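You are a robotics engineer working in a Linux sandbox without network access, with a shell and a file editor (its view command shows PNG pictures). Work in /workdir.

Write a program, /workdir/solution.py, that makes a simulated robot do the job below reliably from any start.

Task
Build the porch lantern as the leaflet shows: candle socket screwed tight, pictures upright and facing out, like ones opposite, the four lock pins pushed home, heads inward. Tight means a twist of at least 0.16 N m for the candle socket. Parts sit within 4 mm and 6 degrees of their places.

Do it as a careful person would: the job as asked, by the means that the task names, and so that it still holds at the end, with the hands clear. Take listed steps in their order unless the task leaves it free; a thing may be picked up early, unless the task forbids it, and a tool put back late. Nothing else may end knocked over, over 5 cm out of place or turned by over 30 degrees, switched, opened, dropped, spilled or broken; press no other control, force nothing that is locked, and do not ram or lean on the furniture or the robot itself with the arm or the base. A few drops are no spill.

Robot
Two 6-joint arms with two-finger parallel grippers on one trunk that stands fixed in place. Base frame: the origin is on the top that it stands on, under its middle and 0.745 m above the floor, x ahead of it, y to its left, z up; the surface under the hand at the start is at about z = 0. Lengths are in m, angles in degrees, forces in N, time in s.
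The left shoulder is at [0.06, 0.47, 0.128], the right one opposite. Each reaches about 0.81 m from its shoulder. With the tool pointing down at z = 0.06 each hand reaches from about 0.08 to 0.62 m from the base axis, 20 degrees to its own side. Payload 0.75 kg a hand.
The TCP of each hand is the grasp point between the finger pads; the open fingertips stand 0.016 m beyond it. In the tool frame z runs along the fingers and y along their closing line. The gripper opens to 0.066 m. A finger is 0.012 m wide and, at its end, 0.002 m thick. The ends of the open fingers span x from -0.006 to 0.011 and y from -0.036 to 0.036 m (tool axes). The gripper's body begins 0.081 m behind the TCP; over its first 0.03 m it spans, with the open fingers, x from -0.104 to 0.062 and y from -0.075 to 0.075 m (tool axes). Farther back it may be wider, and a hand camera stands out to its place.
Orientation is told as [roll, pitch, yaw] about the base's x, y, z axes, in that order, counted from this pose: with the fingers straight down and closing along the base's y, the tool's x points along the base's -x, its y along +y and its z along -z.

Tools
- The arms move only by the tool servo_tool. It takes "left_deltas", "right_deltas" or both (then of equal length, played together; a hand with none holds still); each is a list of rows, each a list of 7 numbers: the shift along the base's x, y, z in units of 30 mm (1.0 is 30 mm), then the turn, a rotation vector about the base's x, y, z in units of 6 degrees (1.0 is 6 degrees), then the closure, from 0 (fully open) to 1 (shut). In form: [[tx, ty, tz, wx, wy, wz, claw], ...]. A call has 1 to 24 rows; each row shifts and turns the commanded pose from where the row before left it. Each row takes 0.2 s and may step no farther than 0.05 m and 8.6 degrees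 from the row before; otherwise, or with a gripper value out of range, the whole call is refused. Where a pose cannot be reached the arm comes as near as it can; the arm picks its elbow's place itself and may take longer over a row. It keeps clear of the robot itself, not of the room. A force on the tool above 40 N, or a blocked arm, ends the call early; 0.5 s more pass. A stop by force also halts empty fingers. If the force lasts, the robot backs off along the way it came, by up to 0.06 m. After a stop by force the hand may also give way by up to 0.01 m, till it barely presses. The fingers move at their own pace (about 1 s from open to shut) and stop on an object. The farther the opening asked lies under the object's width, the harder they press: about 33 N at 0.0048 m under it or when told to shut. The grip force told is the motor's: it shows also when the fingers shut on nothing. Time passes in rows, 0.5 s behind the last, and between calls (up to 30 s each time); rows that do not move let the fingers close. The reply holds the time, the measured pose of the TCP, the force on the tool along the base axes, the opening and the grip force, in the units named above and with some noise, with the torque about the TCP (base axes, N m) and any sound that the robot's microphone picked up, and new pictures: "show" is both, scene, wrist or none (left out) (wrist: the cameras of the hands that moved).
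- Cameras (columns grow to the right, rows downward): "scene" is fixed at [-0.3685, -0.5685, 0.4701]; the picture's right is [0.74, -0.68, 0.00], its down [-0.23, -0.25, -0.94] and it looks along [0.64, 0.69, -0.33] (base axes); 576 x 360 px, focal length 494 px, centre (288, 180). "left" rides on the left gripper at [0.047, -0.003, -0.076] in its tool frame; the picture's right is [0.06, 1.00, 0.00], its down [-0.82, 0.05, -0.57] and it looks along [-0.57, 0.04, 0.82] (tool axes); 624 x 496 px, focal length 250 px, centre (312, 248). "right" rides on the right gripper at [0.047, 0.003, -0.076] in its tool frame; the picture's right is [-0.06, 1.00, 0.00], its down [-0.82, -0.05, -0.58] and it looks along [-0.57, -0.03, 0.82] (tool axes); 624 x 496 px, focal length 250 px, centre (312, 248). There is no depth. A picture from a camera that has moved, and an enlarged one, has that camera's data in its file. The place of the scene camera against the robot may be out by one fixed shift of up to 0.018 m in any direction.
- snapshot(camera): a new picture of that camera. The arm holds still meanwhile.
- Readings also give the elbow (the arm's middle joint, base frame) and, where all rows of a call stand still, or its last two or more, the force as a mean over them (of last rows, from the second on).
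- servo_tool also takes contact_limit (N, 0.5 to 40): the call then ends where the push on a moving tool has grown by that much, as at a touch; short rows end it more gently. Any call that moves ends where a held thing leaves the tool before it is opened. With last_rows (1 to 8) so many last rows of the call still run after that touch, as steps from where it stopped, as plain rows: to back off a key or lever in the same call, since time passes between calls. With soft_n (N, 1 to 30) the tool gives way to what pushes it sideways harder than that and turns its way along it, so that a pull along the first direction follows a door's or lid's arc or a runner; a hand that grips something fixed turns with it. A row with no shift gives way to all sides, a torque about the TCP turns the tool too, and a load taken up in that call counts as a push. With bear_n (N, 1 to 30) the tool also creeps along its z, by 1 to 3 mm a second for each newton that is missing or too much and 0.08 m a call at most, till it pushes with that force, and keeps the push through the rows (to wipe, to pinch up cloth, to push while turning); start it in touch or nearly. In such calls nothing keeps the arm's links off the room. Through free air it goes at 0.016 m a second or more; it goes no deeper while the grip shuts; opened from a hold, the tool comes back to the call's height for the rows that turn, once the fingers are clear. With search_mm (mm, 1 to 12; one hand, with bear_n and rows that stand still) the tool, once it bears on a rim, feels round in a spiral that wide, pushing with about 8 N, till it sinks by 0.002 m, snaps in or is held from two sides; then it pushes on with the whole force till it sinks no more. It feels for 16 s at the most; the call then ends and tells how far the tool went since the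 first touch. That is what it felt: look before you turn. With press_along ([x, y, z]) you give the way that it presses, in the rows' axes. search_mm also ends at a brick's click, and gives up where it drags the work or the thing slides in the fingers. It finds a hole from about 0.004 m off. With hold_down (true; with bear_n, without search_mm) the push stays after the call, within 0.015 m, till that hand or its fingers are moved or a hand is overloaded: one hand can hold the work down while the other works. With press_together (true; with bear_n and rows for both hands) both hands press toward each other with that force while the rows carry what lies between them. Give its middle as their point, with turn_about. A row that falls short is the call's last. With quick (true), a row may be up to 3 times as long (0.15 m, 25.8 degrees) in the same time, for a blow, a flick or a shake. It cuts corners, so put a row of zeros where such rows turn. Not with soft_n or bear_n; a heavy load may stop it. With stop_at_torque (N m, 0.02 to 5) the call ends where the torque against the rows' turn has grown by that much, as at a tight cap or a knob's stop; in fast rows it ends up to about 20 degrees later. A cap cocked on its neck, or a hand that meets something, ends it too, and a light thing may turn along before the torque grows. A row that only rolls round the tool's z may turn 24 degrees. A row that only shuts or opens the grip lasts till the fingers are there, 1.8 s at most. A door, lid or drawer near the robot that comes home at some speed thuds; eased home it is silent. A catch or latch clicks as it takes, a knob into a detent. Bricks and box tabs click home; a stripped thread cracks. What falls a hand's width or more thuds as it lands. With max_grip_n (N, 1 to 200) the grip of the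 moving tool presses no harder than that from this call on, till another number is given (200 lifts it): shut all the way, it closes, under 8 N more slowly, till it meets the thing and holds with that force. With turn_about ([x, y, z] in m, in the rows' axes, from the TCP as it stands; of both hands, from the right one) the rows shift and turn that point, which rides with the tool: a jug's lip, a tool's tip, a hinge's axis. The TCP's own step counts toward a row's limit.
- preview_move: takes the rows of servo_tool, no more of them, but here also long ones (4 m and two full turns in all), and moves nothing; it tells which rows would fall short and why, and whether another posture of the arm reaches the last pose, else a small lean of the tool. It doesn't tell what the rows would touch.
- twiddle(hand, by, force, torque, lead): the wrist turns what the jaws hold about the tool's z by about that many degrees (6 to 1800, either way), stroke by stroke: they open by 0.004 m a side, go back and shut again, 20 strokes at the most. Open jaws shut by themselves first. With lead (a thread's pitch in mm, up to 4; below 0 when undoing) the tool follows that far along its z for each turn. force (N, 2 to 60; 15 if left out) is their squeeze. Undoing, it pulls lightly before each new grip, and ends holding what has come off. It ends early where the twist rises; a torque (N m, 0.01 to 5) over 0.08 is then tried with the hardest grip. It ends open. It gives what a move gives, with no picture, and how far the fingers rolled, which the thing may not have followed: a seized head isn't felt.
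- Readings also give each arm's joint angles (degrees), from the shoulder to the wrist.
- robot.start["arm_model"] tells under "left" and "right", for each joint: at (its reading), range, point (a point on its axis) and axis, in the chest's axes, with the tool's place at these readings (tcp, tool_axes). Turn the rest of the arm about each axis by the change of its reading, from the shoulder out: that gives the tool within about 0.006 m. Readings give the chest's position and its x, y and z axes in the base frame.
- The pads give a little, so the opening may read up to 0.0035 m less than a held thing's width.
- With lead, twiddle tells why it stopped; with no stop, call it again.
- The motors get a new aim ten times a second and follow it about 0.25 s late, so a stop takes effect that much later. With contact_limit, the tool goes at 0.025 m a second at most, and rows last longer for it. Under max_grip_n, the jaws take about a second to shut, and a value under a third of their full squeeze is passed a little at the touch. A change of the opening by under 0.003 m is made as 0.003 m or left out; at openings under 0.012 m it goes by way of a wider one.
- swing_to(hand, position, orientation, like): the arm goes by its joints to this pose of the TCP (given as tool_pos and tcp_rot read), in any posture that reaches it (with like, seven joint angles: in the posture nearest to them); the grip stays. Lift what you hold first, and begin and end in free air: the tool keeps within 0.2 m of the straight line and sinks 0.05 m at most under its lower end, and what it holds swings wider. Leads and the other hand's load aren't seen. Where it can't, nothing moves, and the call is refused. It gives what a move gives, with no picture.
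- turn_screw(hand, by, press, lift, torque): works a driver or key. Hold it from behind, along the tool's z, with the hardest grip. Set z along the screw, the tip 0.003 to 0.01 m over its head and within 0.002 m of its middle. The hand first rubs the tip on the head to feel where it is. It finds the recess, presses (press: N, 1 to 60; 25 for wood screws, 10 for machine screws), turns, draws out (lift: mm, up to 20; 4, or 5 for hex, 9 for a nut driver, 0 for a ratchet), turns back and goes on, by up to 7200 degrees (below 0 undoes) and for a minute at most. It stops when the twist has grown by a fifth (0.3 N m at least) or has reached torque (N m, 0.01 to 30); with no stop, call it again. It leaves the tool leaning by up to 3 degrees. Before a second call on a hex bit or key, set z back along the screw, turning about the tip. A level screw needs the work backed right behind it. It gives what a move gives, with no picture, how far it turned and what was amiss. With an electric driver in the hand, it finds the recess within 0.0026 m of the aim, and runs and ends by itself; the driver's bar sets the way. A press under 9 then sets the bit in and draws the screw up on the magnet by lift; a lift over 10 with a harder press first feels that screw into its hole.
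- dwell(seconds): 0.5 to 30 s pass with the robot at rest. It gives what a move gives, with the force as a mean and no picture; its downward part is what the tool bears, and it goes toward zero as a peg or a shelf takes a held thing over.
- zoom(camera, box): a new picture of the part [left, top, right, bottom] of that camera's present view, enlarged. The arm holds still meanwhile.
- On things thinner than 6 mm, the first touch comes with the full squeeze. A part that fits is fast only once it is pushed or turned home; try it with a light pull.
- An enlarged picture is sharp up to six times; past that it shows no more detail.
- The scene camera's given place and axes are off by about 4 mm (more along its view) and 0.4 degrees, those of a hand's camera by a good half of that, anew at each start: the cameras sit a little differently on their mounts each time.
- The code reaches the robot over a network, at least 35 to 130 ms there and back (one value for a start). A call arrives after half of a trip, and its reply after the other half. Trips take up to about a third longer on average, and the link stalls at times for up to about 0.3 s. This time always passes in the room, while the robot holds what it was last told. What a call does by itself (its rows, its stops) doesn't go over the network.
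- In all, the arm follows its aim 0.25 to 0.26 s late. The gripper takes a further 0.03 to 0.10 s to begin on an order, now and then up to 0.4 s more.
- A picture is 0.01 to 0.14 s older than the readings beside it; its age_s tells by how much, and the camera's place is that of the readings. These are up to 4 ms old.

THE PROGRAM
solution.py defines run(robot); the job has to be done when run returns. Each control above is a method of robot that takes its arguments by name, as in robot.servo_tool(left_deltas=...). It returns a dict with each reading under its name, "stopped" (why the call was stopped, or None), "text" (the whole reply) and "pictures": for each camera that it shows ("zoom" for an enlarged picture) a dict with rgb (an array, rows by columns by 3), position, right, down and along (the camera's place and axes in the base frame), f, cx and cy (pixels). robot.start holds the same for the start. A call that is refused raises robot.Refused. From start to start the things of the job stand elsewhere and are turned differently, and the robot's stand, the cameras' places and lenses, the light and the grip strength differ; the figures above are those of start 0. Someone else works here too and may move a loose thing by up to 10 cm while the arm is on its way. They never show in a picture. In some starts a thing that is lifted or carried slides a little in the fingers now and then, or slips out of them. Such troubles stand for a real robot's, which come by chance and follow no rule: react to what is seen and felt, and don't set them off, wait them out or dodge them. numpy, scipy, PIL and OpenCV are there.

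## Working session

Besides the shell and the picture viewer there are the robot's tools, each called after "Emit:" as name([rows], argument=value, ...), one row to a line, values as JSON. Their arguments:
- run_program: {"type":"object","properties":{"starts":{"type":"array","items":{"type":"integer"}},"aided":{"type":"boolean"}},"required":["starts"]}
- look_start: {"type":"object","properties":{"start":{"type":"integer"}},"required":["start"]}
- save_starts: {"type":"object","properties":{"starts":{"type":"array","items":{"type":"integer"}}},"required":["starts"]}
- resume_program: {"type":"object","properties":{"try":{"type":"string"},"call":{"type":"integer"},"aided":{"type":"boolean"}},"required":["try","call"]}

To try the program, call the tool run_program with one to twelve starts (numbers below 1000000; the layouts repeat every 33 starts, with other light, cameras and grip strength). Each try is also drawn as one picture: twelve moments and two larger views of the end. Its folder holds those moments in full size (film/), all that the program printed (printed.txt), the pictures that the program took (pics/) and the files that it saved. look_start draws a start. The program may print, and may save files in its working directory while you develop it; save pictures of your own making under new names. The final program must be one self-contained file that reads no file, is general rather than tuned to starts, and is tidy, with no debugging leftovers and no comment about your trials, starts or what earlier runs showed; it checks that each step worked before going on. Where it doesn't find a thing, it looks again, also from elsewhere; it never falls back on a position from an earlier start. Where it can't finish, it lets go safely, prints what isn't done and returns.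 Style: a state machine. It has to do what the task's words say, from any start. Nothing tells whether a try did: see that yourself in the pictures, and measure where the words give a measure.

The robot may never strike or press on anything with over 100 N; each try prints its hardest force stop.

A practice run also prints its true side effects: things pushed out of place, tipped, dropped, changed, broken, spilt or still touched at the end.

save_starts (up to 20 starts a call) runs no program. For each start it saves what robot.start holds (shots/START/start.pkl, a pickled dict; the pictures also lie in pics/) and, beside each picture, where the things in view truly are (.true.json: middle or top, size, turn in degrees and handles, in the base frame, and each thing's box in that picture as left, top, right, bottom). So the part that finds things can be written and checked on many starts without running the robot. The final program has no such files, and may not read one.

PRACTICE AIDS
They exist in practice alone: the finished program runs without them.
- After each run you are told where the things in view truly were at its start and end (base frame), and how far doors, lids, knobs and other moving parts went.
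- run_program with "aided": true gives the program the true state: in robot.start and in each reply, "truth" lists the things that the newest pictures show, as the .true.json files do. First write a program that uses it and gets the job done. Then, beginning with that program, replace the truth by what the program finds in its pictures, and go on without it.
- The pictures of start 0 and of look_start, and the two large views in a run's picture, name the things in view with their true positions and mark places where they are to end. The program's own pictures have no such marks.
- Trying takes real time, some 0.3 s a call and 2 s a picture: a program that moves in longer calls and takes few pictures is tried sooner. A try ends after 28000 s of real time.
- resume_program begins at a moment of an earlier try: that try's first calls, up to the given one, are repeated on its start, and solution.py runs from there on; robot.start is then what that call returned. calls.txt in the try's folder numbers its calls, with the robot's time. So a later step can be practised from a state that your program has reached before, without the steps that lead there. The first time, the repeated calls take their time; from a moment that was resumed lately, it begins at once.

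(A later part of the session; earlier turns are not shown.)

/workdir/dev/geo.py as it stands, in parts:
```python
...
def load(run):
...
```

```bash
cd /workdir && cat src/z_job.py dev/dbg.py dev/build.sh dev/load.py dev/fake.py dev/plan.py
```

```text
# ---------------------------------------------------------------- the job

TIGHT = 0.29
MOST_FAILURES = 12
IN_HAND = spread(1.2, 2)
PLAYS = {SOCKET: spread([0.3, 0.3, 1.5], 0.5), CANDLE: spread([0.5, 0.5, 2], [0.7, 0.7, 5]),
         POST: spread(0.3, [0.5, 0.5, 1.5]), PANEL: spread(0.6, 0.5), FRAME: spread(0.8, 0.4),
         PIN: spread([2, 0.4, 0.4], 3)}


class Job:
    """The state machine. Each state is a method that returns the next state."""

    def __init__(self, robot):
        self.world = World()
        self.link = Link(robot, self.world)
        self.left, self.right = (Arm(self.world, self.link, name) for name in ('left', 'right'))
        self.eyes = Eyes(self.world, self.link)
        add = self.world.add
        self.base, self.frame = add('base', BASE), add('frame', FRAME)
        self.socket, self.candle = add('socket', SOCKET), add('candle', CANDLE)
        self.holder, self.rack = add('post holder', POST_HOLDER), add('panel holder', PANEL_HOLDER)
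        self.leaflet = add('leaflet', LEAFLET)
        self.posts = [add('post', POST) for _ in range(4)]
        self.panels = [add('panel', PANEL) for _ in range(4)]
        self.pins = [add('pin', PIN) for _ in range(4)]
        self.post_seats = [post_seat(self.base, corner) for corner in range(4)]
        self.panel_seats, self.frame_seats, self.pin_seats = [], [], []
        self.state, self.move, self.failures = 'calibrate', None, 0
        self.tight, self.strokes = False, 0

    def run(self):
        while self.state:
            try:
                self.state = getattr(self, self.state)()
            except StepFailed as failure:
                print(f'{self.state}: {failure}')
                self.failures += 1
                self.state = 'recover' if self.failures < MOST_FAILURES else None

    def recover(self):
        if self.move and self.move.arm.held:
            self.move.body.loosen(spread(1, 1))
            return 'align'
        return 'choose'

    def other(self, arm):
        return self.right if arm is self.left else self.left

    def park(self, arm):
        joints = np.array([-25 * arm.side, -42, 108, 0, 80, 0]) * DEG
        if norm(joints - arm.joints) > 0.1:
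            travel(arm, joints)

    def calibrate(self):
        """Finds the base and learns from it how the arms truly stand."""
        self.world.floor, self.world.area[1, 0] = 0.215, 0.52
        for arm in self.world.arms:
            arm.anchor()
            arm.glide(raised(arm.pose(), max(0.29 - arm.pose()[2, 3], 0.01)), 0.02)
        self.park(self.right)
        for _ in range(8):
            if not self.base.known:
                self.eyes.scan(self.left, [self.base], np.array([0.34, 0.08, 0]))
        album = self.eyes.calibrate(self.left, self.base, 6)
        self.park(self.left)
        album += self.eyes.calibrate(self.right, self.base, 6)
        self.eyes.recalibrate(self.base, album)
        return 'survey'

    def survey(self):
        """Looks over the table till every part is found."""
        self.eyes.times_seen[:] = 0
        wanted = [self.leaflet, self.holder, *self.panels, self.frame, self.socket, self.candle, *self.pins]
        for arm in [self.right] * 3 + [self.left] * 4 + ([self.right] * 2 + [self.left] * 2) * 3:
            if all(body.known for body in wanted):
                break
            self.park(self.other(arm))
            self.eyes.scan(arm, wanted)
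            self.fill_holders()
        self.world.floor, self.world.area = 0.0, WORK_AREA
        return 'choose'

    def fill_holders(self):
        """A found holder tells where its posts are, and the panels where their holder is."""
        if self.holder.known and not self.posts[0].known:
            for post, place in zip(self.posts, POST_PLACES):
                post.put(self.holder, self.holder.pose() @ pose(place * MM), spread(0.6, [0.5, 0.5, 2]))
                post.sunk = POST_FOOT * MM
        if all(panel.known for panel in self.panels) and not self.rack.known:
            middle = np.mean([panel.pose()[:3, 3] for panel in self.panels], axis=0) * (1, 1, 0)
            self.rack.put(None, pose(middle, rot_z(yaw_of(self.panels[0].pose()))),
                          spread([3, 5, 0.3], [0.1, 0.1, 2]))
            for panel in self.panels:
                panel.put(self.rack, panel.pose(), spread(1, [1, 0.3, 1]))
                panel.sunk = 18 * MM

    def next_step(self):
        """The parts and the seats of the first step of the leaflet that is not done."""
        steps = [(lambda: [self.socket], lambda: socket_seats(self.base)),
                 (lambda: [self.candle], lambda: candle_seats(self.socket)),
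                 (lambda: self.posts, lambda: self.post_seats),
                 (lambda: self.panels_of('maple'), lambda: self.panel_seats[::2]),
                 (lambda: self.panels_of('pine'), lambda: self.panel_seats[1::2]),
                 (lambda: [self.frame], lambda: self.frame_seats),
                 (lambda: self.pins, lambda: self.pin_seats)]
        for parts, seats in steps:
            bodies = [body for body in parts() if not body.seat]
            if bodies:
                return bodies, [seat for seat in seats() if not seat.body]
        return [], []

    def panels_of(self, kind):
        return [panel for panel in self.panels if panel.kind in (kind, None)]

    def choose(self):
        """Settles which part comes next, and with which hand and grip."""
        bodies, seats = self.next_step()
        if not bodies:
            return None
        if bodies[0].shape is POST and not all(post.votes.any() for post in bodies):
            return 'study_posts'
        if bodies[0].shape is PANEL and not (self.panel_seats and all(panel.kind for panel in bodies)):
            return 'study_panels'
        _, self.move = Planner(self.world).best(bodies, seats)
        if not self.move:
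            raise StepFailed(f'no grip brings the {bodies[0].name} to its place')
        return 'approach'

    def nearest_arm(self, body):
        return min(self.world.arms, key=lambda arm: norm(arm.nominal[:3, 3] - body.middle()))

    def study_posts(self):
        """Looks at the posts' heads from three sides for their grooves and holes."""
        posts, arm, lines = [post for post in self.posts if not post.seat], self.nearest_arm(self.holder), []
        self.park(self.other(arm))
        for _ in range(3):
            heads = np.vstack([apply(post.pose(), box(12, 12, 110, POST_TOP) * MM) for post in posts])
            self.eyes.aim(arm, heads, posts, (0.16, 0.26), lines, steep=0.65)
            self.eyes.look(arm.camera, [self.holder], heads)
            for post in posts:
                self.eyes.orient(post)
            lines.append(self.eyes.line_of_sight(arm.camera, heads))
        return 'choose'

    def study_panels(self):
        """Reads the panels' pictures, and settles their sides by the way the frame is best put on."""
        for attempt in range(10):
            unread = [panel for panel in self.panels if not panel.kind]
            if not unread:
                break
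            panel = max(unread, key=lambda body: norm(body.middle()[:2]))
            facing = np.sign(panel.pose()[:3, 1] @ panel.middle()) * (-1 if attempt % 3 == 2 else 1)
            motif, arm = apply(panel.pose(), MOTIF[::7] * (1, facing, 1)), self.nearest_arm(panel)
            self.park(self.other(arm))
            self.eyes.aim(arm, motif, distances=(0.2, 0.32), steep=0.85)
            self.eyes.look(arm.camera, [self.rack, *unread])
            for panel in unread:
                self.eyes.identify(panel)
        if sorted(str(panel.kind) for panel in self.panels) != ['maple', 'maple', 'pine', 'pine']:
            raise StepFailed('the pictures on the panels were not made out')
        posts, planner = [seat.body for seat in self.post_seats], Planner(self.world)
        quarter = min((0, 1), key=lambda first: planner.direct(
            [self.frame], [frame_seat(self.base, posts, first + half) for half in (0, 2)])[0])
        self.frame_seats = [frame_seat(self.base, posts, quarter + half) for half in (0, 2)]
        self.panel_seats = [panel_seat(self.base, posts, (quarter + side) % 4) for side in range(4)]
        self.pin_seats = [pin_seat(post) for post in posts]
        return 'choose'

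    def approach(self):
        """Brings the open hand to the part, and looks at it twice on the way."""
        body, arm, grip = self.move.body, self.move.arm, self.move.grip
        if not body.parent or body.parent is not self.other(arm).tool:
            self.park(self.other(arm))
        arm.set_opening(min(grip.width + SPARE, WIDEST))
        for back in (70 * MM, STANDOFF):
            before = body.pose()
            joints = arm.joints_for(before @ grip.pose @ pose(-UP * back))
            if back > STANDOFF and Room(arm).clearance(joints) < 10 * MM:
                continue
            travel(arm, joints)
            if body not in self.eyes.look(arm.camera, [body], margin=0.025):
                raise StepFailed(f'the {body.name} is not where it was')
            if body.shape is POST and self.eyes.orient(body) or norm(difference(before, body.pose())[:3]) > 12 * MM:
                return 'choose'
        return 'grasp'

    def grasp(self):
        """Closes the fingers on the part and draws it out."""
        body, arm, grip = self.move.body, self.move.arm, self.move.grip
        goal = body.pose() @ grip.pose
        arm.advance(goal, apply(goal, [PINCH]), goal[:3, 2], 3.5 * MM)
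        arm.set_opening(0)
        if abs(arm.opening + 1.2 * MM - grip.width) > 2.2 * MM:
            arm.set_opening(min(grip.width + SPARE, WIDEST))
            arm.glide(goal @ pose(-UP * STANDOFF), pace=0.01)
            raise StepFailed(f'the fingers did not close on the {body.name}')
        body.put(arm.tool, body.pose(), IN_HAND)
        arm.held = body
        if body.seat:
            return 'screw'
        self.eyes.look(arm.camera, [body])
        axis = body.pose()[:3, 2] if body.sunk else UP
        goal = pose(axis * (body.sunk + HOVER)) @ arm.pose()
        arm.advance(goal, apply(goal @ body.local, [(0, 0, 0)]), axis, 5 * MM, most_lag=20 * MM)
        body.sunk = 0.0
        body.loosen(spread(0.5, 1))
        self.eyes.look(arm.camera, [body])
        return 'carry'

    def tool_goal(self, gap):
        """The tool's pose that brings the held part to a gap before its first touch."""
        return self.move.seat.path(gap) @ inverse(self.move.body.local)

    def carry(self):
        """Takes the part to just before its seat."""
        arm, seat = self.move.arm, self.move.seat
        travel(arm, arm.joints_for(self.tool_goal(seat.lead_in + 20 * MM)))
        self.move.body.loosen(spread(0.3, 0.5))
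        return 'align'

    def sight(self, cameras):
        """Measures the held part against its mates, as a whole and where they are to meet."""
        body, seat = self.move.body, self.move.seat
        pairs = np.stack([apply(body.pose(), seat.keys), seat.targets()], axis=1)
        for camera in cameras:
            self.eyes.look(camera, [body, *seat.mates], np.vstack([body.corners(), *pairs]), 0.02)
            for pair in pairs:
                if seat.doubt(body) > 0.3 * seat.play:
                    self.eyes.look(camera, [body, *seat.mates], pair, 0.02)

    def align(self):
        """Lines the part up with its seat, by its own hand's camera and from the side."""
        body, arm, seat = self.move.body, self.move.arm, self.move.seat
        if not seat.mates:
            return 'insert'
        self.sight([arm.camera, self.eyes.scene])
        lines = [self.eyes.line_of_sight(arm.camera, seat.targets())]
        for _ in range(2):
            if seat.doubt(body) > 0.45 * seat.play:
                observer = self.other(arm)
                points = np.vstack([apply(body.pose(), seat.keys), seat.targets()])
                points = np.vstack([points + offset for offset in box(8, 8, -4, 12) * MM])
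                future = arm.solids(arm.joints_for(self.tool_goal(-seat.depth)))
                self.eyes.aim(observer, points, unlike=lines, extra=future, steep=0.4)
                self.sight([observer.camera])
                lines.append(self.eyes.line_of_sight(observer.camera, points))
        return 'insert'

    def feed(self, gap, step, **options):
        """Moves the held part along its seat's way to a gap; gives what is left of that way."""
        goal, seat = self.tool_goal(gap), self.move.seat
        keys = apply(goal @ self.move.body.local, seat.keys if seat.mates else [(0, 0, 0)])
        return self.move.arm.advance(goal, keys, seat.home()[:3, :3] @ seat.way, step, **options)

    def insert(self):
        """Brings the part into its seat, and feels whether it goes in."""
        body, arm, seat = self.move.body, self.move.arm, self.move.seat
        if seat.mates:
            if seat.lead_in:
                self.feed(seat.lead_in - 5 * MM, 2.5 * MM)
            self.feed(10 * MM, 4 * MM)
            self.sight([arm.camera])
            reach = min(seat.depth - self.move.short, 6 * MM)
            left = self.feed(-reach, 1.8 * MM, steer_to=reach - 2 * MM)
            seat.doubt(body)
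            if left > reach - 2.5 * MM:
                arm.glide(self.tool_goal(12 * MM), 0.004, pace=0.008, free=False)
                raise StepFailed(f'the {body.name} did not go in')
        if body.shape is SOCKET and seat.parent:
            body.seat, seat.body = seat, body
            return 'screw'
        self.feed(self.move.short - seat.depth - (0 if self.move.short else 5 * MM), 5 * MM, steer_to=np.inf)
        return 'release'

    def screw(self):
        """Turns the socket by one stroke, and presses on it so that the base does not turn along."""
        arm = self.move.arm
        self.strokes += 1
        arm.relax()
        arm.push(-UP * 9 * MM)
        end = arm.joints[5] + Room(arm, [self.base]).free_roll(1, self.move.grip.width + SPARE)
        if arm.roll(end - arm.joints[5], 5 * DEG, stop_at_torque=0.1):
            arm.relax()
            arm.push(-UP * 9 * MM)
            while arm.joints[5] < end and not self.tight:
                arm.roll(2 * DEG, 1.1 * DEG)
                self.tight = arm.twist() > TIGHT
        self.base.loosen(spread([1, 1, 0], [0, 0, 2]))
        return 'release' if self.tight else 'regrip'

    def regrip(self):
        """Lets go of the socket and turns the hand back for the next stroke."""
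        arm, grip = self.move.arm, self.move.grip
        if self.strokes > 12:
            raise StepFailed('the socket does not come tight')
        self.let_go(grip.width + SPARE)
        arm.roll(Room(arm, [self.base]).free_roll(-1, grip.width + SPARE), 8 * DEG)
        self.eyes.look(arm.camera, [self.socket, self.base])
        spin = yaw_of(inverse(self.socket.pose()) @ arm.pose() @ inverse(grip.pose))
        self.socket.put(self.base, self.socket.pose() @ pose(rotation=rot_z(spin)), PLAYS[SOCKET])
        return 'grasp'

    def let_go(self, opening):
        """Opens the fingers and draws the hand back."""
        body, arm, seat = self.move.body, self.move.arm, self.move.seat
        where = body.pose()
        arm.relax()
        arm.set_opening(min(opening, WIDEST))
        arm.held = None
        if seat.parent:
            if body.shape is SOCKET:
                where = seat.home() @ pose(UP * np.clip(where[2, 3] - seat.home()[2, 3], 0, 4 * MM))
            body.put(seat.parent, where if body.shape in (PIN, SOCKET) else seat.home(), PLAYS[body.shape])
            body.seat, seat.body = seat, body
            self.base.loosen(spread([1, 1, 0.05], [0.05, 0.05, 0.6]))
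        else:
            body.put(None, where, spread(1, 2))
        arm.glide(arm.pose() @ pose(-UP * STANDOFF), 0.004, pace=0.008)

    def release(self):
        self.let_go(self.move.grip.width + 8 * MM)
        return 'verify'

    def verify(self):
        """Checks that the part sits where it should."""
        body, arm = self.move.body, self.move.arm
        self.eyes.look(arm.camera, [body, self.base])
        self.eyes.look(self.eyes.scene, [body, self.base])
        return 'choose'


def run(robot):
    Job(robot).run()


# ================= dev harness =================
import pickle,io,os,time,traceback,sys
np.set_printoptions(precision=2,suppress=True,linewidth=200)
G=globals();D=dict(n=0,pic=0,job=None,truth=None,t=0,t0=time.time())
class Pk(pickle.Pickler):
    def persistent_id(s,o):
        if isinstance(o,(Shape,Pattern)) or (isinstance(o,type) and G.get(o.__name__) is o):
            for k,v in G.items():
                if v is o: return k
            for k,v in PATTERNS.items():
                if v is o: return 'PATTERNS["%s"]'%k
                if v.shape is o: return 'PATTERNS["%s"].shape'%k
        if isinstance(o,Picture): return 'None'
        if isinstance(o,Grip):
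            for sh,gs in GRIPS.items():
                if o in gs: return 'GRIPS[%s][%d]'%(s.persistent_id(sh),gs.index(o))
        if o is D.get('robot',D): return 'D.get("robot")'
class Up(pickle.Unpickler):
    def persistent_load(s,k): return eval(k,G)
def dump(o,f):
    with open(f,'wb') as h: Pk(h).dump(o)
def undump(f): return Up(open(f,'rb')).load()
def log(*a):
    if D.get('robot') is None: return print(f"[{D['n']} p{D['pic']}]",*a,flush=True)
    with open('log.txt','a') as h: print(f"[{D['n']} p{D['pic']} {D['t']:.0f}s]",*a,file=h)
def say(*a): log(*a);print(f"[{D['n']} {D['t']:.0f}s]",*a,flush=True)
def six(v): return np.r_[v[:3]*1e3,v[3:]/DEG].round(1)
def nm(b): return b.name.replace(' ','')+(str([x for x in b.world.bodies if x.name==b.name].index(b)) if b.name in('post','panel','pin') else '')
def wrap(cls,name):
    old=getattr(cls,name)
    def deco(f): setattr(cls,name,lambda *a,**k: f(old,*a,**k))
    return deco
def overlay(p):
    if not hasattr(p,'im'): p.im=cv2.resize((255*(p.rgb[:,:,::-1]/255.)**.75).astype(np.uint8),None,fx=1.5,fy=1.5,interpolation=cv2.INTER_CUBIC)
    return p.im
def show(im,fit,s=1.5):
    for u,n,m in zip(fit.samples.pixels,fit.samples.normals,fit.matches):
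        t=np.array([n[1],-n[0]])*1.5;a,b=((u-t+.5)*s-.5)*16,((u+t+.5)*s-.5)*16
        cv2.line(im,tuple(a.astype(int)),tuple(b.astype(int)),(0 if fit.good else 255,int(255*min(1,2*m)),int(255*min(1,2-2*m))),1,cv2.LINE_AA,4)
@wrap(Link,'call')
def _(old,s,name,**k):
    D['n']+=1;r=old(s,name,**k);D['t']=r.get('time',D['t']);D['reply']=r
    if r.get('truth'): D['truth']=r['truth']
    if r['stopped']: log('STOPPED',name,r['stopped'])
    snd=[l for l in r['text'].split('\n') if l.strip() and not l.startswith(('left_','right_','time','chest','stopped','left joints allow','right joints allow')) and name not in('zoom','snapshot')]
    if snd: log(snd)
    return r
@wrap(Eyes,'shoot')
def _(old,s,*a,**k):
    p=old(s,*a,**k)
    if p is not None:
        D['pic']+=1;p.id=D['pic'];ok,enc=cv2.imencode('.png',p.rgb)
        dump((s.world,p.camera,dict(f=p.focal,cx=p.centre[0]+.5,cy=p.centre[1]+.5),enc),f'w{p.id:03d}.pkl');cv2.imwrite(f'o{p.id:03d}.jpg',overlay(p))
    return p
@wrap(World,'fit')
def _(old,s,p,b,*a,**k):
    e=inverse(p.camera.pose())@b.pose();f=old(s,p,b,*a,**k)
    if f:
        D.setdefault('fits',[]).append(f"{nm(b)} {f.count} {f.support:.2f} s{f.surprise:.1f}{'' if f.good else ' BAD'} {norm((f.relative-e)[:3]@np.r_[f.samples.points.mean(0),1])*1e3:.1f}")
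        if not D.get('inm'): log(p.camera.name,'fit',D['fits'].pop())
        show(overlay(p),f)
        if hasattr(p,'id'): cv2.imwrite(f'o{p.id:03d}.jpg',p.im)
    return f
@wrap(World,'measure')
def _(old,s,p,*a,**k):
    D['inm']=1;D['fits']=[];r=old(s,p,*a,**k);D['inm']=0;log(f'o{getattr(p,"id",0):03d}',p.camera.name,'z%.1f'%(p.focal/p.camera.lens.focal),'|'.join(D['fits']));return r
def reload_pic(f):
    w,cam,d,enc=undump(f);d['rgb']=cv2.imdecode(enc,1);return w,Picture(d,cam)
def report(job):
    for a in job.world.arms: log(a.name,'off',a.linkage.offsets/DEG,'sh',six(difference(a.nominal,a.shoulder.local)),'cam',six(difference(a.mount,a.camera.local)))
    log('; '.join(f"{nm(b)} {(b.middle()*1e3).round().astype(int)} {yaw_of(b.pose())/DEG:.0f}" if b.known else nm(b)+' ???' for b in job.world.bodies))
@wrap(Arm,'follow')
def _(old,s,path,*a,**k):
    s.lastlead=np.sign(path[-1]-([s.joints]+[p for p in path if p is not path[-1]])[-1])*k.get('free',True);r=old(s,path,*a,**k);s.lastlead=np.zeros(6);g=s.pose_at(path[-1]);rp=D['reply']
    log(' mv',s.name[0],len(path),'' if k.get('free',True) else 'C','at',(s.pose()[:3,3]*1e3).round(1),'miss',((s.pose()-g)[:3,3]*1e3).round(1),(turn_vector(s.pose()@inverse(g))/DEG).round(1),'F',rp[s.name+'_wrist_force'],'Mz',rp[s.name+'_ft_torque'][2],'w',round(s.opening*1e3,1),'eq',((s.joints-path[-1])/DEG).round(1).tolist(),'sag',(s.sag/DEG).round(1).tolist());return r
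@wrap(Arm,'advance')
def _(old,s,goal,points,way,*a,**k):
    D['adv']=(s,apply(inverse(goal),points),points,way,[]);r=old(s,goal,points,way,*a,**k);o=D.pop('adv')[4]
    log(' adv',s.name[0],'left %.1f'%(r*1e3),'(lat|left|F)',' '.join(o),'rot',(turn_vector(s.pose()@inverse(goal))/DEG).round(1),'w',round(s.opening*1e3,1));return r
@wrap(Arm,'send')
def _(old,s,rows,**k):
    q0=s.joints;r=old(s,rows,**k)
    if 'adv' in D:
        _,ri,pt,way,o=D['adv'];e=pt-apply(s.pose(),ri);l=e@way;o.append('%.1f|%.1f|%.0f'%(norm(e-np.outer(l,way),axis=1).max()*1e3,l.mean()*1e3,-np.array(D['reply'][s.name+'_wrist_force'])@way))
    elif not r:
        with open('moves.txt','a') as h: print(s.side,int(bool(s.held)),len(rows),*np.r_[q0,s.joints,solve_joints(s.command),getattr(s,'lastlead',np.zeros(6))].round(5),file=h)
    return r
@wrap(Arm,'set_opening')
def _(old,s,o,**k):
    a=s.pose();r=old(s,o,**k);log(' grip',s.name[0],round(o*1e3,1),'->',round(s.opening*1e3,1),s.squeeze,'shift',((s.pose()-a)[:3,3]*1e3).round(1));return r
def dm(m): return f"{nm(m.body)} {m.arm.name} grip{GRIPS[m.body.shape].index(m.grip) if m.grip in GRIPS[m.body.shape] else ''} lean{m.grip.lean} {(m.grip.pose[:3,3]*1e3).round()} -> {(m.seat.home()[:3,3]*1e3).round()} short{m.short*1e3:.0f}"+(' THEN '+dm(m.then) if m.then else '')
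@wrap(Planner,'best')
def _(old,s,*a,**k):
    r=old(s,*a,**k);log('PLAN %.1f'%r[0],r[1] and dm(r[1]));return r
@wrap(Seat,'doubt')
def _(old,s,b):
    r=old(s,b);log(' doubt %.2f'%(r*1e3),'miss',((apply(b.pose(),s.keys)-s.targets())*1e3).round(1).tolist() if s.mates else '','inhand',six(difference(inverse(D['job'].move.grip.pose),b.local)));return r
DEFAULTS=dict(move=None,failures=0,tight=False,strokes=0)
@wrap(Arm,'twist')
def _(old,s):
    r=old(s);log(' twist %.3f j6 %.1f'%(r,s.joints[5]/DEG));return r
def upgrade(job):
    for a in job.world.arms:
        if not hasattr(a,'sag'): a.sag=np.zeros(6);a.anchor()
    if not hasattr(job,'post_seats'):
        job.post_seats=[post_seat(job.base,c) for c in range(4)];job.panel_seats,job.frame_seats,job.pin_seats=[],[],[];job.state='choose'
        for b in job.world.bodies: b.kind,b.votes=None,np.zeros(4);b.seat=None;b.sunk={'post':.022,'panel':.018}.get(b.name,0)
        for p in job.panels: p.put(job.rack,p.pose(),spread(1,[1,.3,1]))
    for k,v in G.get('DEFAULTS',{}).items():
        if not hasattr(job,k): setattr(job,k,v)
def run(robot):
    D['robot']=robot
    if RESUME:
        job,D['n'],D['pic']=undump(RESUME);job.link.robot=robot;upgrade(job)
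    else: job=Job(robot)
    D['job']=job
    for name in STATES:
        @wrap(Job,name)
        def _(old,s,*a,name=name):
            if not a:
                dump((s,D['n'],D['pic']),f"s{D['n']:04d}_{name}.pkl");log('==',name,f"real {time.time()-D['t0']:.0f} cpu {time.process_time():.0f}")
                if name=='choose' and s.move and s.move.body.seat: log('SEATED',nm(s.move.body),six(difference(s.move.seat.home(),s.move.body.pose())),'base',(s.base.pose()[:2,3]*1e3).round(1),'%.1f'%(yaw_of(s.base.pose())/DEG))
                if STOP(s,name): raise KeyboardInterrupt
            try: return old(s,*a)
            except StepFailed as e: log('FAILED',name,e);raise
    try: job.run()
    except KeyboardInterrupt: pass
    except Exception: log(traceback.format_exc());say(' '.join(l.strip() for l in traceback.format_exc().split('\n') if '^' not in l and '~' not in l)[-400:])
    report(job);dump((job,D['n'],D['pic']),'end.pkl');say(f"END {job.state} real {time.time()-D['t0']:.0f} cpu {time.process_time():.0f}")
#!/bin/bash
# usage: build.sh [resume pkl|-] [stop expr over s,name] ; dev build with harness
cd /workdir; R=${1:--}; [ "$R" = "-" ] && R=None || R="'/workdir/$R'"
{ cat src/*.py dev/dbg.py; echo "RESUME=$R"; echo "STOP=lambda s,name: ${2:-False}"; echo "STATES=[k for k,v in vars(Job).items() if callable(v) and v.__code__.co_argcount==1 and k not in('run','fill_holders') and (k in('calibrate','recover') or \"return '%s'\"%k in SRC or \"else '%s'\"%k in SRC)]" | sed "s/^/SRC=$(cat src/*.py | grep -o "\(return\|else\) '[a-z_]*'" | sort -u | tr '\n' ' ' | sed 's/^/"/;s/$/"/')\n/"; [ -f dev/extra.py ] && cat dev/extra.py; } > solution.py
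python -c "exec(open('/workdir/solution.py').read());print(STATES)"
import sys,os
os.chdir('/workdir')
import glob
exec(''.join(open(f).read() for f in sorted(glob.glob('/workdir/src/*.py')))+open('/workdir/dev/dbg.py').read(),globals())
exec(open('/workdir/dev/load.py').read())
sys.path.insert(0,'/workdir/dev')
from truth import things
class FakeRobot:
    Refused=KeyError
    def __init__(s,k): s.start=pickle.load(open(f'/workdir/shots/{k}/start.pkl','rb'))
def fake(k):
    job=Job(FakeRobot(k));T=things(k);S=spread(.5,.3);used=set()
    K={'lantern base':'base','battery candle':'candle','grooved post':'post','lock pin':'pin','maple panel':'panel','pine panel':'panel','lantern frame':'frame','candle socket':'socket','panel holder':'panel holder','post holder':'post holder'}
    for t in T:
        n=K.get(t['name'])
        if not n: continue
        b=next((b for b in job.world.bodies if b.name==n and not b.known),None)
        if b is None: continue
        c=np.array(t['centre']);c[2]=t['foot_top_z'][0]
        b.put(None,pose(c,rot_z(t['yaw']*DEG+np.pi*(n=='pin')))@pose({'post':(0,0,.022),'pin':(-.006,0,0)}.get(n,(0,0,0))),S)
        b.sunk={'post':.022,'panel':.018}.get(n,0);b.kind=t['name'].split()[0]
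    P=[p for p in job.posts if p.known]
    if not job.holder.known and P: job.holder.put(None,pose(np.mean([p.pose()[:3,3] for p in P],0)*(1,1,0),P[0].pose()[:3,:3]),S)
    P=[p for p in job.panels if p.known]
    if not job.rack.known and P: job.rack.put(None,pose(np.mean([p.pose()[:3,3] for p in P],0)*(1,1,0),P[0].pose()[:3,:3]),S)
    job.leaflet.put(None,pose((max(job.base.pose()[0,3]+.16,.55),.08,0)),S)
    return job
exec(open('/workdir/dev/fake.py').read())
S=spread(.5,.3)
def do(job,bodies,seats,out):
    for rep in range(3):
        bodies=[b for b in bodies if b.known and b.seat is None]
        if not bodies: out.append('-');return
        c,m=Planner(job.world).best(bodies,seats)
        if m is None: out.append('NONE');m=Move(bodies[0],None,None,seats[0]);break
        d=lambda m:f"{m.arm.name[0]}{m.grip.lean}"+(f"s{m.short*1e3:.0f}" if m.short and m.body.shape is PANEL else '')
        if m.then: out.append(f"{d(m)}>>{d(m.then)}:{c:.1f}");m=m.then;break
        if m.seat.parent is None: out.append(f"T{d(m)}");m.body.put(None,m.seat.home(),S);m.body.sunk=0;continue
        out.append(f"{d(m)}:{c:.1f}");break
    m.body.put(m.seat.parent,m.seat.home(),S);m.body.seat=m.seat
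    return m
for k in eval(sys.argv[1]):
    job=fake(k);out=[];t=time.time();b=job.base
    do(job,[job.socket],socket_seats(b),out)
    if not job.socket.known: job.socket.put(b,socket_seats(b)[0].home(),S)
    do(job,[job.candle],candle_seats(job.socket),out);out.append('|')
    seats=[post_seat(b,c) for c in range(4)];posts=[None]*4;free=list(seats)
    for _ in range(4):
        m=do(job,job.posts,free,out)
        if m: posts[seats.index(m.seat)]=m.body;free.remove(m.seat)
    if None in posts: print(k,' '.join(out));continue
    out.append('|');pl=Planner(job.world);q=int(np.argmin([pl.direct([job.frame],[frame_seat(b,posts,q),frame_seat(b,posts,q+2)])[0] for q in (0,1)])) if job.frame.known else 0
    for kind,qq in(('maple',q),('pine',1-q)):
        free=[panel_seat(b,posts,s) for s in(qq,qq+2)]
        for _ in range(2):
            m=do(job,[p for p in job.panels if getattr(p,'kind','')==kind],free,out)
            if m: free.remove(m.seat)
    out.append('|');do(job,[job.frame],[frame_seat(b,posts,q),frame_seat(b,posts,q+2)],out);out.append('|')
    free=[pin_seat(p) for p in posts]
    for _ in range(4):
        m=do(job,job.pins,free,out)
        if m: free.remove(m.seat)
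    print(k,' '.join(out),f'{time.time()-t:.0f}s',flush=True)
```

View /workdir/start0/pics/000_scene.png

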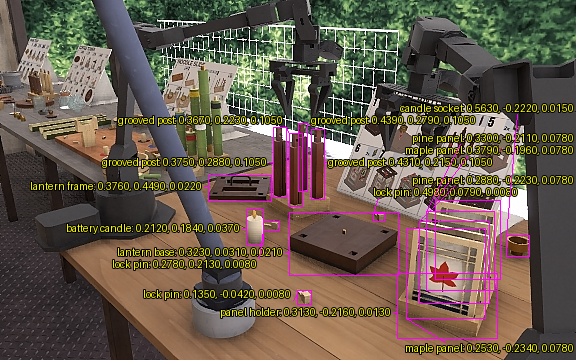

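```bash
cd /workdir && cat dev/extra.py; tail -30 runs/029_start3/log.txt | cut -c1-400; cat dev/truth.py dev/mont.py; ls runs/028_start3 | head -30
```

```text
def choose(s):
    arm=s.left;s.park(s.right)
    for place,rot in (((.38,.12,.12),tool_rotation(-.8,0)),((.45,.05,.3),tool_rotation(-.8,.8))):
      travel(arm,arm.joints_for(pose(place,rot)));q0=arm.joints.copy()
      for j3 in (32,28,24,20,17,14,12):
        q=q0.copy();d=j3*DEG-q[2];q[2]+=d;q[1]-=d/2;q[4]-=d/2
        keep=arm.command;rows=arm.rows([q],.03);arm.command=keep
        r=s.link.robot.preview_move(left_deltas=rows);say(j3,len(rows),r['text'][:200].replace('\n',' | '))
      for j3 in (32,28,24,20,17,14):
        q=q0.copy();d=j3*DEG-q[2];q[2]+=d;q[1]-=d/2;q[4]-=d/2
        arm.send(arm.rows([q,q],.03));say(j3,(arm.joints-q)/DEG,six(difference(forward(q),forward(arm.joints))),D['reply']['left_joint angles'])
      arm.anchor()
    return None
Job.choose=choose
[80 p35 173s] 24 9 every row is in reach
[80 p35 173s] 20 10 every row is in reach
[80 p35 173s] 17 10 every row is in reach
[80 p35 173s] 14 11 every row is in reach
[80 p35 173s] 12 11 every row is in reach
[81 p35 176s] 32 [ 0.09 -0.13  1.96 -0.06 -1.03  0.33] [1.4 0.5 8.8 0.  0.8 0.3] [48.7, 47.8, 0.0, 33.4, -1.7, 100.6, 3.5]
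[82 p35 177s] 28 [ 0.11 -0.71  3.23 -0.16 -1.72  0.27] [1.9 0.4 9.6 0.1 0.8 0.3] [48.7, 49.2, 0.0, 30.9, -1.7, 101.8, 3.5]
[83 p35 178s] 24 [ 0.14 -1.23  4.11 -0.15 -2.09  0.34] [2.2 0.8 8.9 0.1 0.8 0.3] [48.7, 50.6, 0.0, 27.8, -1.7, 103.4, 3.5]
[84 p35 179s] 20 [ 0.07 -0.31  2.39  0.14 -0.86  0.05] [ 1.9  1.1  8.9 -0.2  1.2 -0. ] [48.7, 53.7, 0.0, 21.8, -1.9, 106.8, 3.7]
[85 p35 180s] 17 [ 0.1   0.23  1.32  0.16 -0.33  0.05] [ 1.1  1.4  8.8 -0.2  1.2 -0.1] [48.7, 55.7, 0.0, 17.7, -1.9, 108.8, 3.7]
[86 p35 181s] 14 [ 0.1  -1.27  4.32  0.16 -1.83  0.05] [ 1.7  1.5  8.9 -0.3  1.2 -0. ] [48.7, 55.7, 0.0, 17.7, -1.9, 108.9, 3.7]
[88 p35 187s]  mv l 21  at [450.8  49.5 286.5] miss [  0.8  -0.5 -13.5] [0.9 0.6 0. ] F [4.8, -7.2, -0.3] Mz 0.01 w 66.1 eq [-0.0, 0.6, 1.3, 0.2, -0.7, -0.1] sag [-0.1, 0.9, 0.2, 0.1, -0.1, -0.2]
[89 p35 188s]  mv l 1  at [450.7  50.6 292.1] miss [ 0.7  0.6 -7.9] [0.7 0.8 0. ] F [-0.7, 0.7, -7.3] Mz 0.02 w 66.1 eq [0.2, 0.5, 0.3, -0.2, 0.3, 0.2] sag [-0.0, 1.1, 0.4, 0.0, 0.1, -0.1]
[89 p35 188s] 32 7 every row is in reach
[89 p35 188s] 28 7 every row is in reach
[89 p35 188s] 24 8 every row is in reach
[89 p35 188s] 20 9 every row is in reach
[89 p35 188s] 17 9 every row is in reach
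[89 p35 188s] 14 10 every row is in reach
[89 p35 188s] 12 10 every row is in reach
[90 p35 191s] 32 [ 0.05 -0.26  2.26 -0.22 -0.6   0.08] [ 8.7 -0.1  8.3  0.1  1.4  0.1] [48.5, 33.5, 0.0, 33.9, -2.8, 69.4, 3.9]
[91 p35 192s] 28 [ 0.04 -0.18  2.08 -0.25 -0.51  0.18] [ 8.2 -0.4  8.4  0.1  1.4  0.2] [48.5, 35.5, 0.0, 29.7, -2.7, 71.5, 3.8]
[92 p35 193s] 24 [ 0.06 -0.65  3.15 -0.06 -1.3  -0.01] [ 7.9  0.5  9.  -0.   1.2  0. ] [48.5, 37.1, 0.0, 26.7, -3.0, 72.8, 4.1]
[93 p35 194s] 20 [ 0.04 -1.79  5.38  0.03 -2.47 -0.08] [ 8.3  0.5  8.5 -0.1  1.1  0.1] [48.5, 38.0, 0.0, 25.0, -3.0, 73.5, 4.0]
[94 p35 195s] 17 [ 0.06 -1.98  5.72  0.07 -2.63 -0.08] [ 7.7  0.8  8.4 -0.1  1.1  0.1] [48.5, 39.2, 0.0, 22.5, -3.0, 74.7, 4.0]
[95 p35 196s] 14 [ 0.04 -2.51  6.68  0.06 -3.06 -0.04] [ 7.2  0.6  7.9 -0.1  1.1  0.2] [48.5, 40.0, 0.0, 20.7, -3.0, 75.7, 4.0]
[96 p35 197s] left off [ 1.13 -0.   -0.1  -1.46  0.03  2.06] sh [-1.3 -0.4  0.9 -0.1  0.2  0. ] cam [ 0.3  0.8 -1.8  0.1 -0.  -0. ]
[96 p35 197s] right off [ 2.06  0.45 -0.57 -4.66 -1.27  3.46] sh [ 2.3 -0.2  2.9 -0.3  0.1  0. ] cam [ 3.  -1.3 -0.7  0.   0.1  0.1]
[96 p35 197s] base [458  63  21] 51; frame [405 534  22] 138; socket [265 -15  14] 0; candle [175 -98  37] 1; postholder [454 341  16] 5; panelholder [ 416 -162   13] 73; leaflet [671 102 132] 0; post0 [424 306 106] 5; post1 [489 311 105] 4; post2 [484 376 105] 7; post3 [419 371 106] 5; panel0 [ 388 -151   77] 73; panel1 [ 437 -169   78] 73; panel2 [ 487 -184   78] 73; panel3 [ 361 -144   77] 73; 
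[96 p35 197s] END None real 24 cpu 1
import json,numpy as np
def things(s):
    th={}
    for c in ('scene','left','right'):
        for t in json.load(open(f'/workdir/shots/{s}/pics/000_{c}.true.json'))['things']: th[(t['name'],tuple(t['centre']))]=t
    return list(th.values())
import sys,cv2,numpy as np
def mont(fs,out,cols=3,w=624,h=496):
    ims=[]
    for f in fs:
        im=cv2.imread(f) if isinstance(f,str) else f
        s=min(w/im.shape[1],h/im.shape[0])
        r=cv2.resize(im,None,fx=s,fy=s,interpolation=cv2.INTER_AREA if s<1 else cv2.INTER_CUBIC)
        t=np.zeros((h,w,3),np.uint8);t[:r.shape[0],:r.shape[1]]=r[:h,:w]
        if isinstance(f,str): cv2.putText(t,f.split('/')[-1][:-4],(3,14),0,.5,(0,255,255),1)
        ims.append(t)
    while len(ims)%cols: ims.append(np.zeros_like(ims[0]))
    cv2.imwrite(out,np.vstack([np.hstack(ims[i:i+cols]) for i in range(0,len(ims),cols)]))
if __name__=='__main__':
    cols=int(sys.argv[1]);w=int(sys.argv[2])
    mont(sys.argv[3:],'/workdir/dev/a.png',cols,w,int(w*496/624))
calls.txt
end.pkl
film
film.png
log.txt
moves.txt
o036.jpg
o037.jpg
o038.jpg
o039.jpg
o040.jpg
o041.jpg
o042.jpg
o043.jpg
o044.jpg
o045.jpg
o046.jpg
o047.jpg
o048.jpg
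o049.jpg
o050.jpg
o051.jpg
o052.jpg
o053.jpg
o054.jpg
o055.jpg
pics
printed.txt
s0078_approach.pkl
s0078_choose.pkl
```

```bash
cd /workdir && rm dev/extra.py && python -c "
import pickle
s=pickle.load(open('shots/0/start.pkl','rb'))
print([j['range'] for j in s['arm_model']['left']['joints']] if 'joints' in s['arm_model']['left'] else s['arm_model']['left'])
print(s.keys())
"; wc -l runs/*/moves.txt; grep -h "out of reach" runs/*/log.txt | cut -c1-420 | head -5; python dev/plan.py "[0,1,3]"
```

```text
{'at': [50.82, 11.77, 0.0, 66.51, -0.02, 102.67, 50.61], 'range': [[-175.0, 175.0], [-104.0, 70.0], [0.0, 0.0], [2.0, 178.0], [-175.0, 175.0], [-105.0, 126.0], [-175.0, 175.0]], 'point': [[0.06, 0.47, -0.048], [0.06, 0.47, 0.0], [0.06, 0.47, 0.0], [0.1355, 0.3774, 0.2816], [0.2592, 0.2256, 0.3222], [0.321, 0.1497, 0.3425], [0.32, 0.151, 0.2378]], 'axis': [[0.0, 0.0, -1.0], [0.7752, 0.6317, 0.0], [0.0, 0.0, 0.0], [0.7752, 0.6317, 0.0], [-0.6185, 0.759, -0.2032], [0.7752, 0.6317, 0.0003], [0.0102, -0.013, 0.9999]], 'slides': [False, False, False, False, False, False, False], 'tcp': [0.3191, 0.1523, 0.1428], 'tool_axes': [[-1.0, 0.0029, 0.0094], [0.003, 0.9999, 0.013], [-0.0094, 0.013, -0.9999]]}
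dict_keys(['stopped', 'text', 'time', 'left_tool_pos', 'left_tcp_rot', 'left_wrist_force', 'left_ft_torque', 'left_grip_width', 'left_gripper_force', 'left_joint angles', 'left_elbow', 'right_tool_pos', 'right_tcp_rot', 'right_wrist_force', 'right_ft_torque', 'right_grip_width', 'right_gripper_force', 'right_joint angles', 'right_elbow', 'chest position', 'chest axes', 'pictures', 'arm_model'])
   30 runs/026_start3/moves.txt
   39 runs/028_start3/moves.txt
   16 runs/029_start3/moves.txt
   85 total
[181 p50 355s] ['left hand out of reach, approached as far as the arm can: row 20 (row 20: the arm is stretched; short by 0.006 m and 3.0 degrees)']
[187 p51 367s] ['left hand out of reach, approached as far as the arm can: row 8 (row 8: the arm is stretched; short by 0.004 m and 0.0 degrees)']
[192 p52 376s] ['left hand out of reach, approached as far as the arm can: row 2 (row 2: the arm is stretched; short by 0.006 m and 7.0 degrees)']
[193 p52 377s] ['left hand out of reach, approached as far as the arm can: row 2 (row 2: the arm is stretched; short by 0.005 m and 4.0 degrees)']
[208 p53 438s] ['left hand out of reach, approached as far as the arm can: row 9 (row 9: joint 6 at its end (1 is at the shoulder); short by 0.001 m and 5.0 degrees)']
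[0 p0] PLAN 1.1 socket right grip0 lean0 [ 0.  0. 33.] -> [323.  31.  34.] short0
[0 p0] PLAN 0.8 candle left grip91 lean0 [-2. -1. 51.] -> [323.  31.  49.] short0
[0 p0] PLAN 0.8 post0 left grip102 lean0 [ -0.  -2. 136.] -> [255.  82.  34.] short0
[0 p0] PLAN 0.9 post2 left grip102 lean0 [ -0.  -2. 136.] -> [374.  99.  34.] short0
[0 p0] PLAN 1.0 post1 left grip104 lean8 [ -0.  -1. 136.] -> [272. -37.  34.] short0
[0 p0] PLAN 1.2 post3 left grip72 lean16 [  0.  -0. 136.] -> [391. -20.  34.] short0
[0 p0] PLAN 1.9 panel2 right grip55 lean-32 [-10.   0. 139.] -> [264.  23.  34.] short0
[0 p0] PLAN 3.6 panel0 right grip33 lean48 [-40.   0. 141.] -> [382.  39.  34.] short48
[0 p0] PLAN 2.1 panel1 right grip20 lean32 [ -3.   0. 142.] -> [331. -28.  34.] short0
[0 p0] PLAN 4.5 panel3 right grip172 lean30 [-50.   0. 140.] -> [156.  90.  76.] short0 THEN panel3 left grip76 lean-48 [  9.   0. 137.] -> [315.  90.  34.] short24
[0 p0] PLAN 1.1 frame left grip0 lean0 [ 2.  0. 19.] -> [323.  31. 174.] short0
[0 p0] PLAN 2.0 pin1 right grip0 lean0 [-5.  0. 20.] -> [278. -36. 186.] short7
[0 p0] PLAN 2.0 pin0 left grip16 lean24 [-6. -0. 22.] -> [256.  76. 186.] short7
[0 p0] PLAN 2.2 pin2 left grip14 lean8 [-9.  0. 21.] -> [368.  98. 186.] short7
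0 r0:1.1 l0:0.8 | l0:0.8 l0:0.9 l8:1.0 l16:1.2 | r-32:1.9 r48s48:3.6 r32:2.1 r30>>l-48s24:4.5 | l0:1.1 | r0:2.0 l24:2.0 l8:2.2 - 33s
[0 p0] PLAN 1.8 socket left grip15 lean16 [-2. -1. 33.] -> [140. 160.   0.] short0
[0 p0] PLAN 0.8 socket left grip0 lean0 [ 0.  0. 33.] -> [319.  95.  34.] short0
[0 p0] PLAN 0.9 candle left grip143 lean0 [ 2. -1. 51.] -> [319.  95.  49.] short0
[0 p0] PLAN 0.8 post2 left grip68 lean0 [ -2.   0. 136.] -> [259. 155.  34.] short0
[0 p0] PLAN 0.8 post0 left grip0 lean0 [  2.   0. 136.] -> [379. 155.  34.] short0
[0 p0] PLAN 0.9 post3 left grip34 lean0 [  0.   2. 136.] -> [259.  35.  34.] short0
[0 p0] PLAN 1.0 post1 left grip104 lean8 [ -0.  -1. 136.] -> [379.  35.  34.] short0
[0 p0] PLAN 3.0 panel2 right grip59 lean-40 [  8.   0. 138.] -> [259.  95.  34.] short16
[0 p0] PLAN 3.3 panel0 right grip184 lean60 [-54.   0.  72.] -> [165. -25. 101.] short0 THEN panel0 left grip50 lean-24 [-11.   0. 140.] -> [379.  95.  34.] short0
[0 p0] PLAN 3.3 panel3 left grip26 lean40 [-22.   0. 141.] -> [319.  35.  34.] short32
[0 p0] PLAN 3.0 panel1 right grip174 lean60 [-54.   0. 137.] -> [154. 173.  68.] short0 THEN panel1 left grip39 lean-8 [  4.   0. 142.] -> [319. 155.  34.] short0
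[0 p0] PLAN 1.1 frame left grip13 lean0 [-2.  0. 19.] -> [319.  95. 174.] short0
[0 p0] PLAN 1.8 pin0 left grip0 lean0 [-5.  0. 20.] -> [259. 149. 186.] short7
[0 p0] PLAN 1.8 pin2 left grip13 lean0 [-10.   0.  20.] -> [373. 155. 186.] short7
[0 p0] PLAN 1.9 pin1 left grip15 lean16 [-7. -0. 21.] -> [265.  35. 186.] short7
[0 p0] PLAN 3.4 pin3 left grip19 lean48 [-2. -0. 21.] -> [140. 240.   0.] short0
[0 p0] PLAN 1.8 pin3 left grip13 lean0 [-10.   0.  20.] -> [379.  41. 186.] short7
1 Tl16 l0:0.8 l0:0.9 | l0:0.8 l0:0.8 l0:0.9 l8:1.0 | r-40s16:3.0 r60>>l-24:3.3 l40s32:3.3 r60>>l-8:3.0 | l0:1.1 | l0:1.8 l0:1.8 l16:1.9 Tl48 l0:1.8 33s
[0 p0] PLAN 1.1 socket left grip0 lean0 [ 0.  0. 33.] -> [454.  60.  34.] short0
[0 p0] PLAN 1.1 candle left grip0 lean0 [ 2.  0. 51.] -> [454.  60.  49.] short0
[0 p0] PLAN 0.9 post0 left grip68 lean0 [ -2.   0. 136.] -> [447. 145.  34.] short0
[0 p0] PLAN 0.9 post2 left grip102 lean0 [ -0.  -2. 136.] -> [369.  53.  34.] short0
[0 p0] PLAN 1.5 post1 left grip109 lean24 [  0.   2. 115.] -> [461. -25.  34.] short0
[0 p0] PLAN 2.0 post3 left grip75 lean24 [  2.  -0. 115.] -> [539.  67.  34.] short0
[0 p0] PLAN 4.3 panel0 left grip31 lean48 [-23.   0. 141.] -> [415.  14.  34.] short40
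[0 p0] PLAN inf None
[0 p0] PLAN 3.7 panel1 right grip120 lean48 [ 40.  -0. 141.] -> [408.  99.  34.] short48
[0 p0] PLAN inf None
[0 p0] PLAN 1.2 frame left grip15 lean16 [ 0. -0. 20.] -> [454.  60. 174.] short0
[0 p0] PLAN 1.9 pin0 left grip13 lean0 [-10.   0.  20.] -> [443. 140. 186.] short7
[0 p0] PLAN 2.2 pin1 left grip3 lean24 [-9.  0. 22.] -> [534.  71. 186.] short7
[0 p0] PLAN 2.4 pin2 left grip11 lean-32 [-0.  0. 19.] -> [374.  49. 186.] short7
3 l0:1.1 l0:1.1 | l0:0.9 l0:0.9 l24:1.5 l24:2.0 | l48s40:4.3 NONE r48s48:3.7 NONE | l16:1.2 | l0:1.9 l24:2.2 l-32:2.4 - 15s
```

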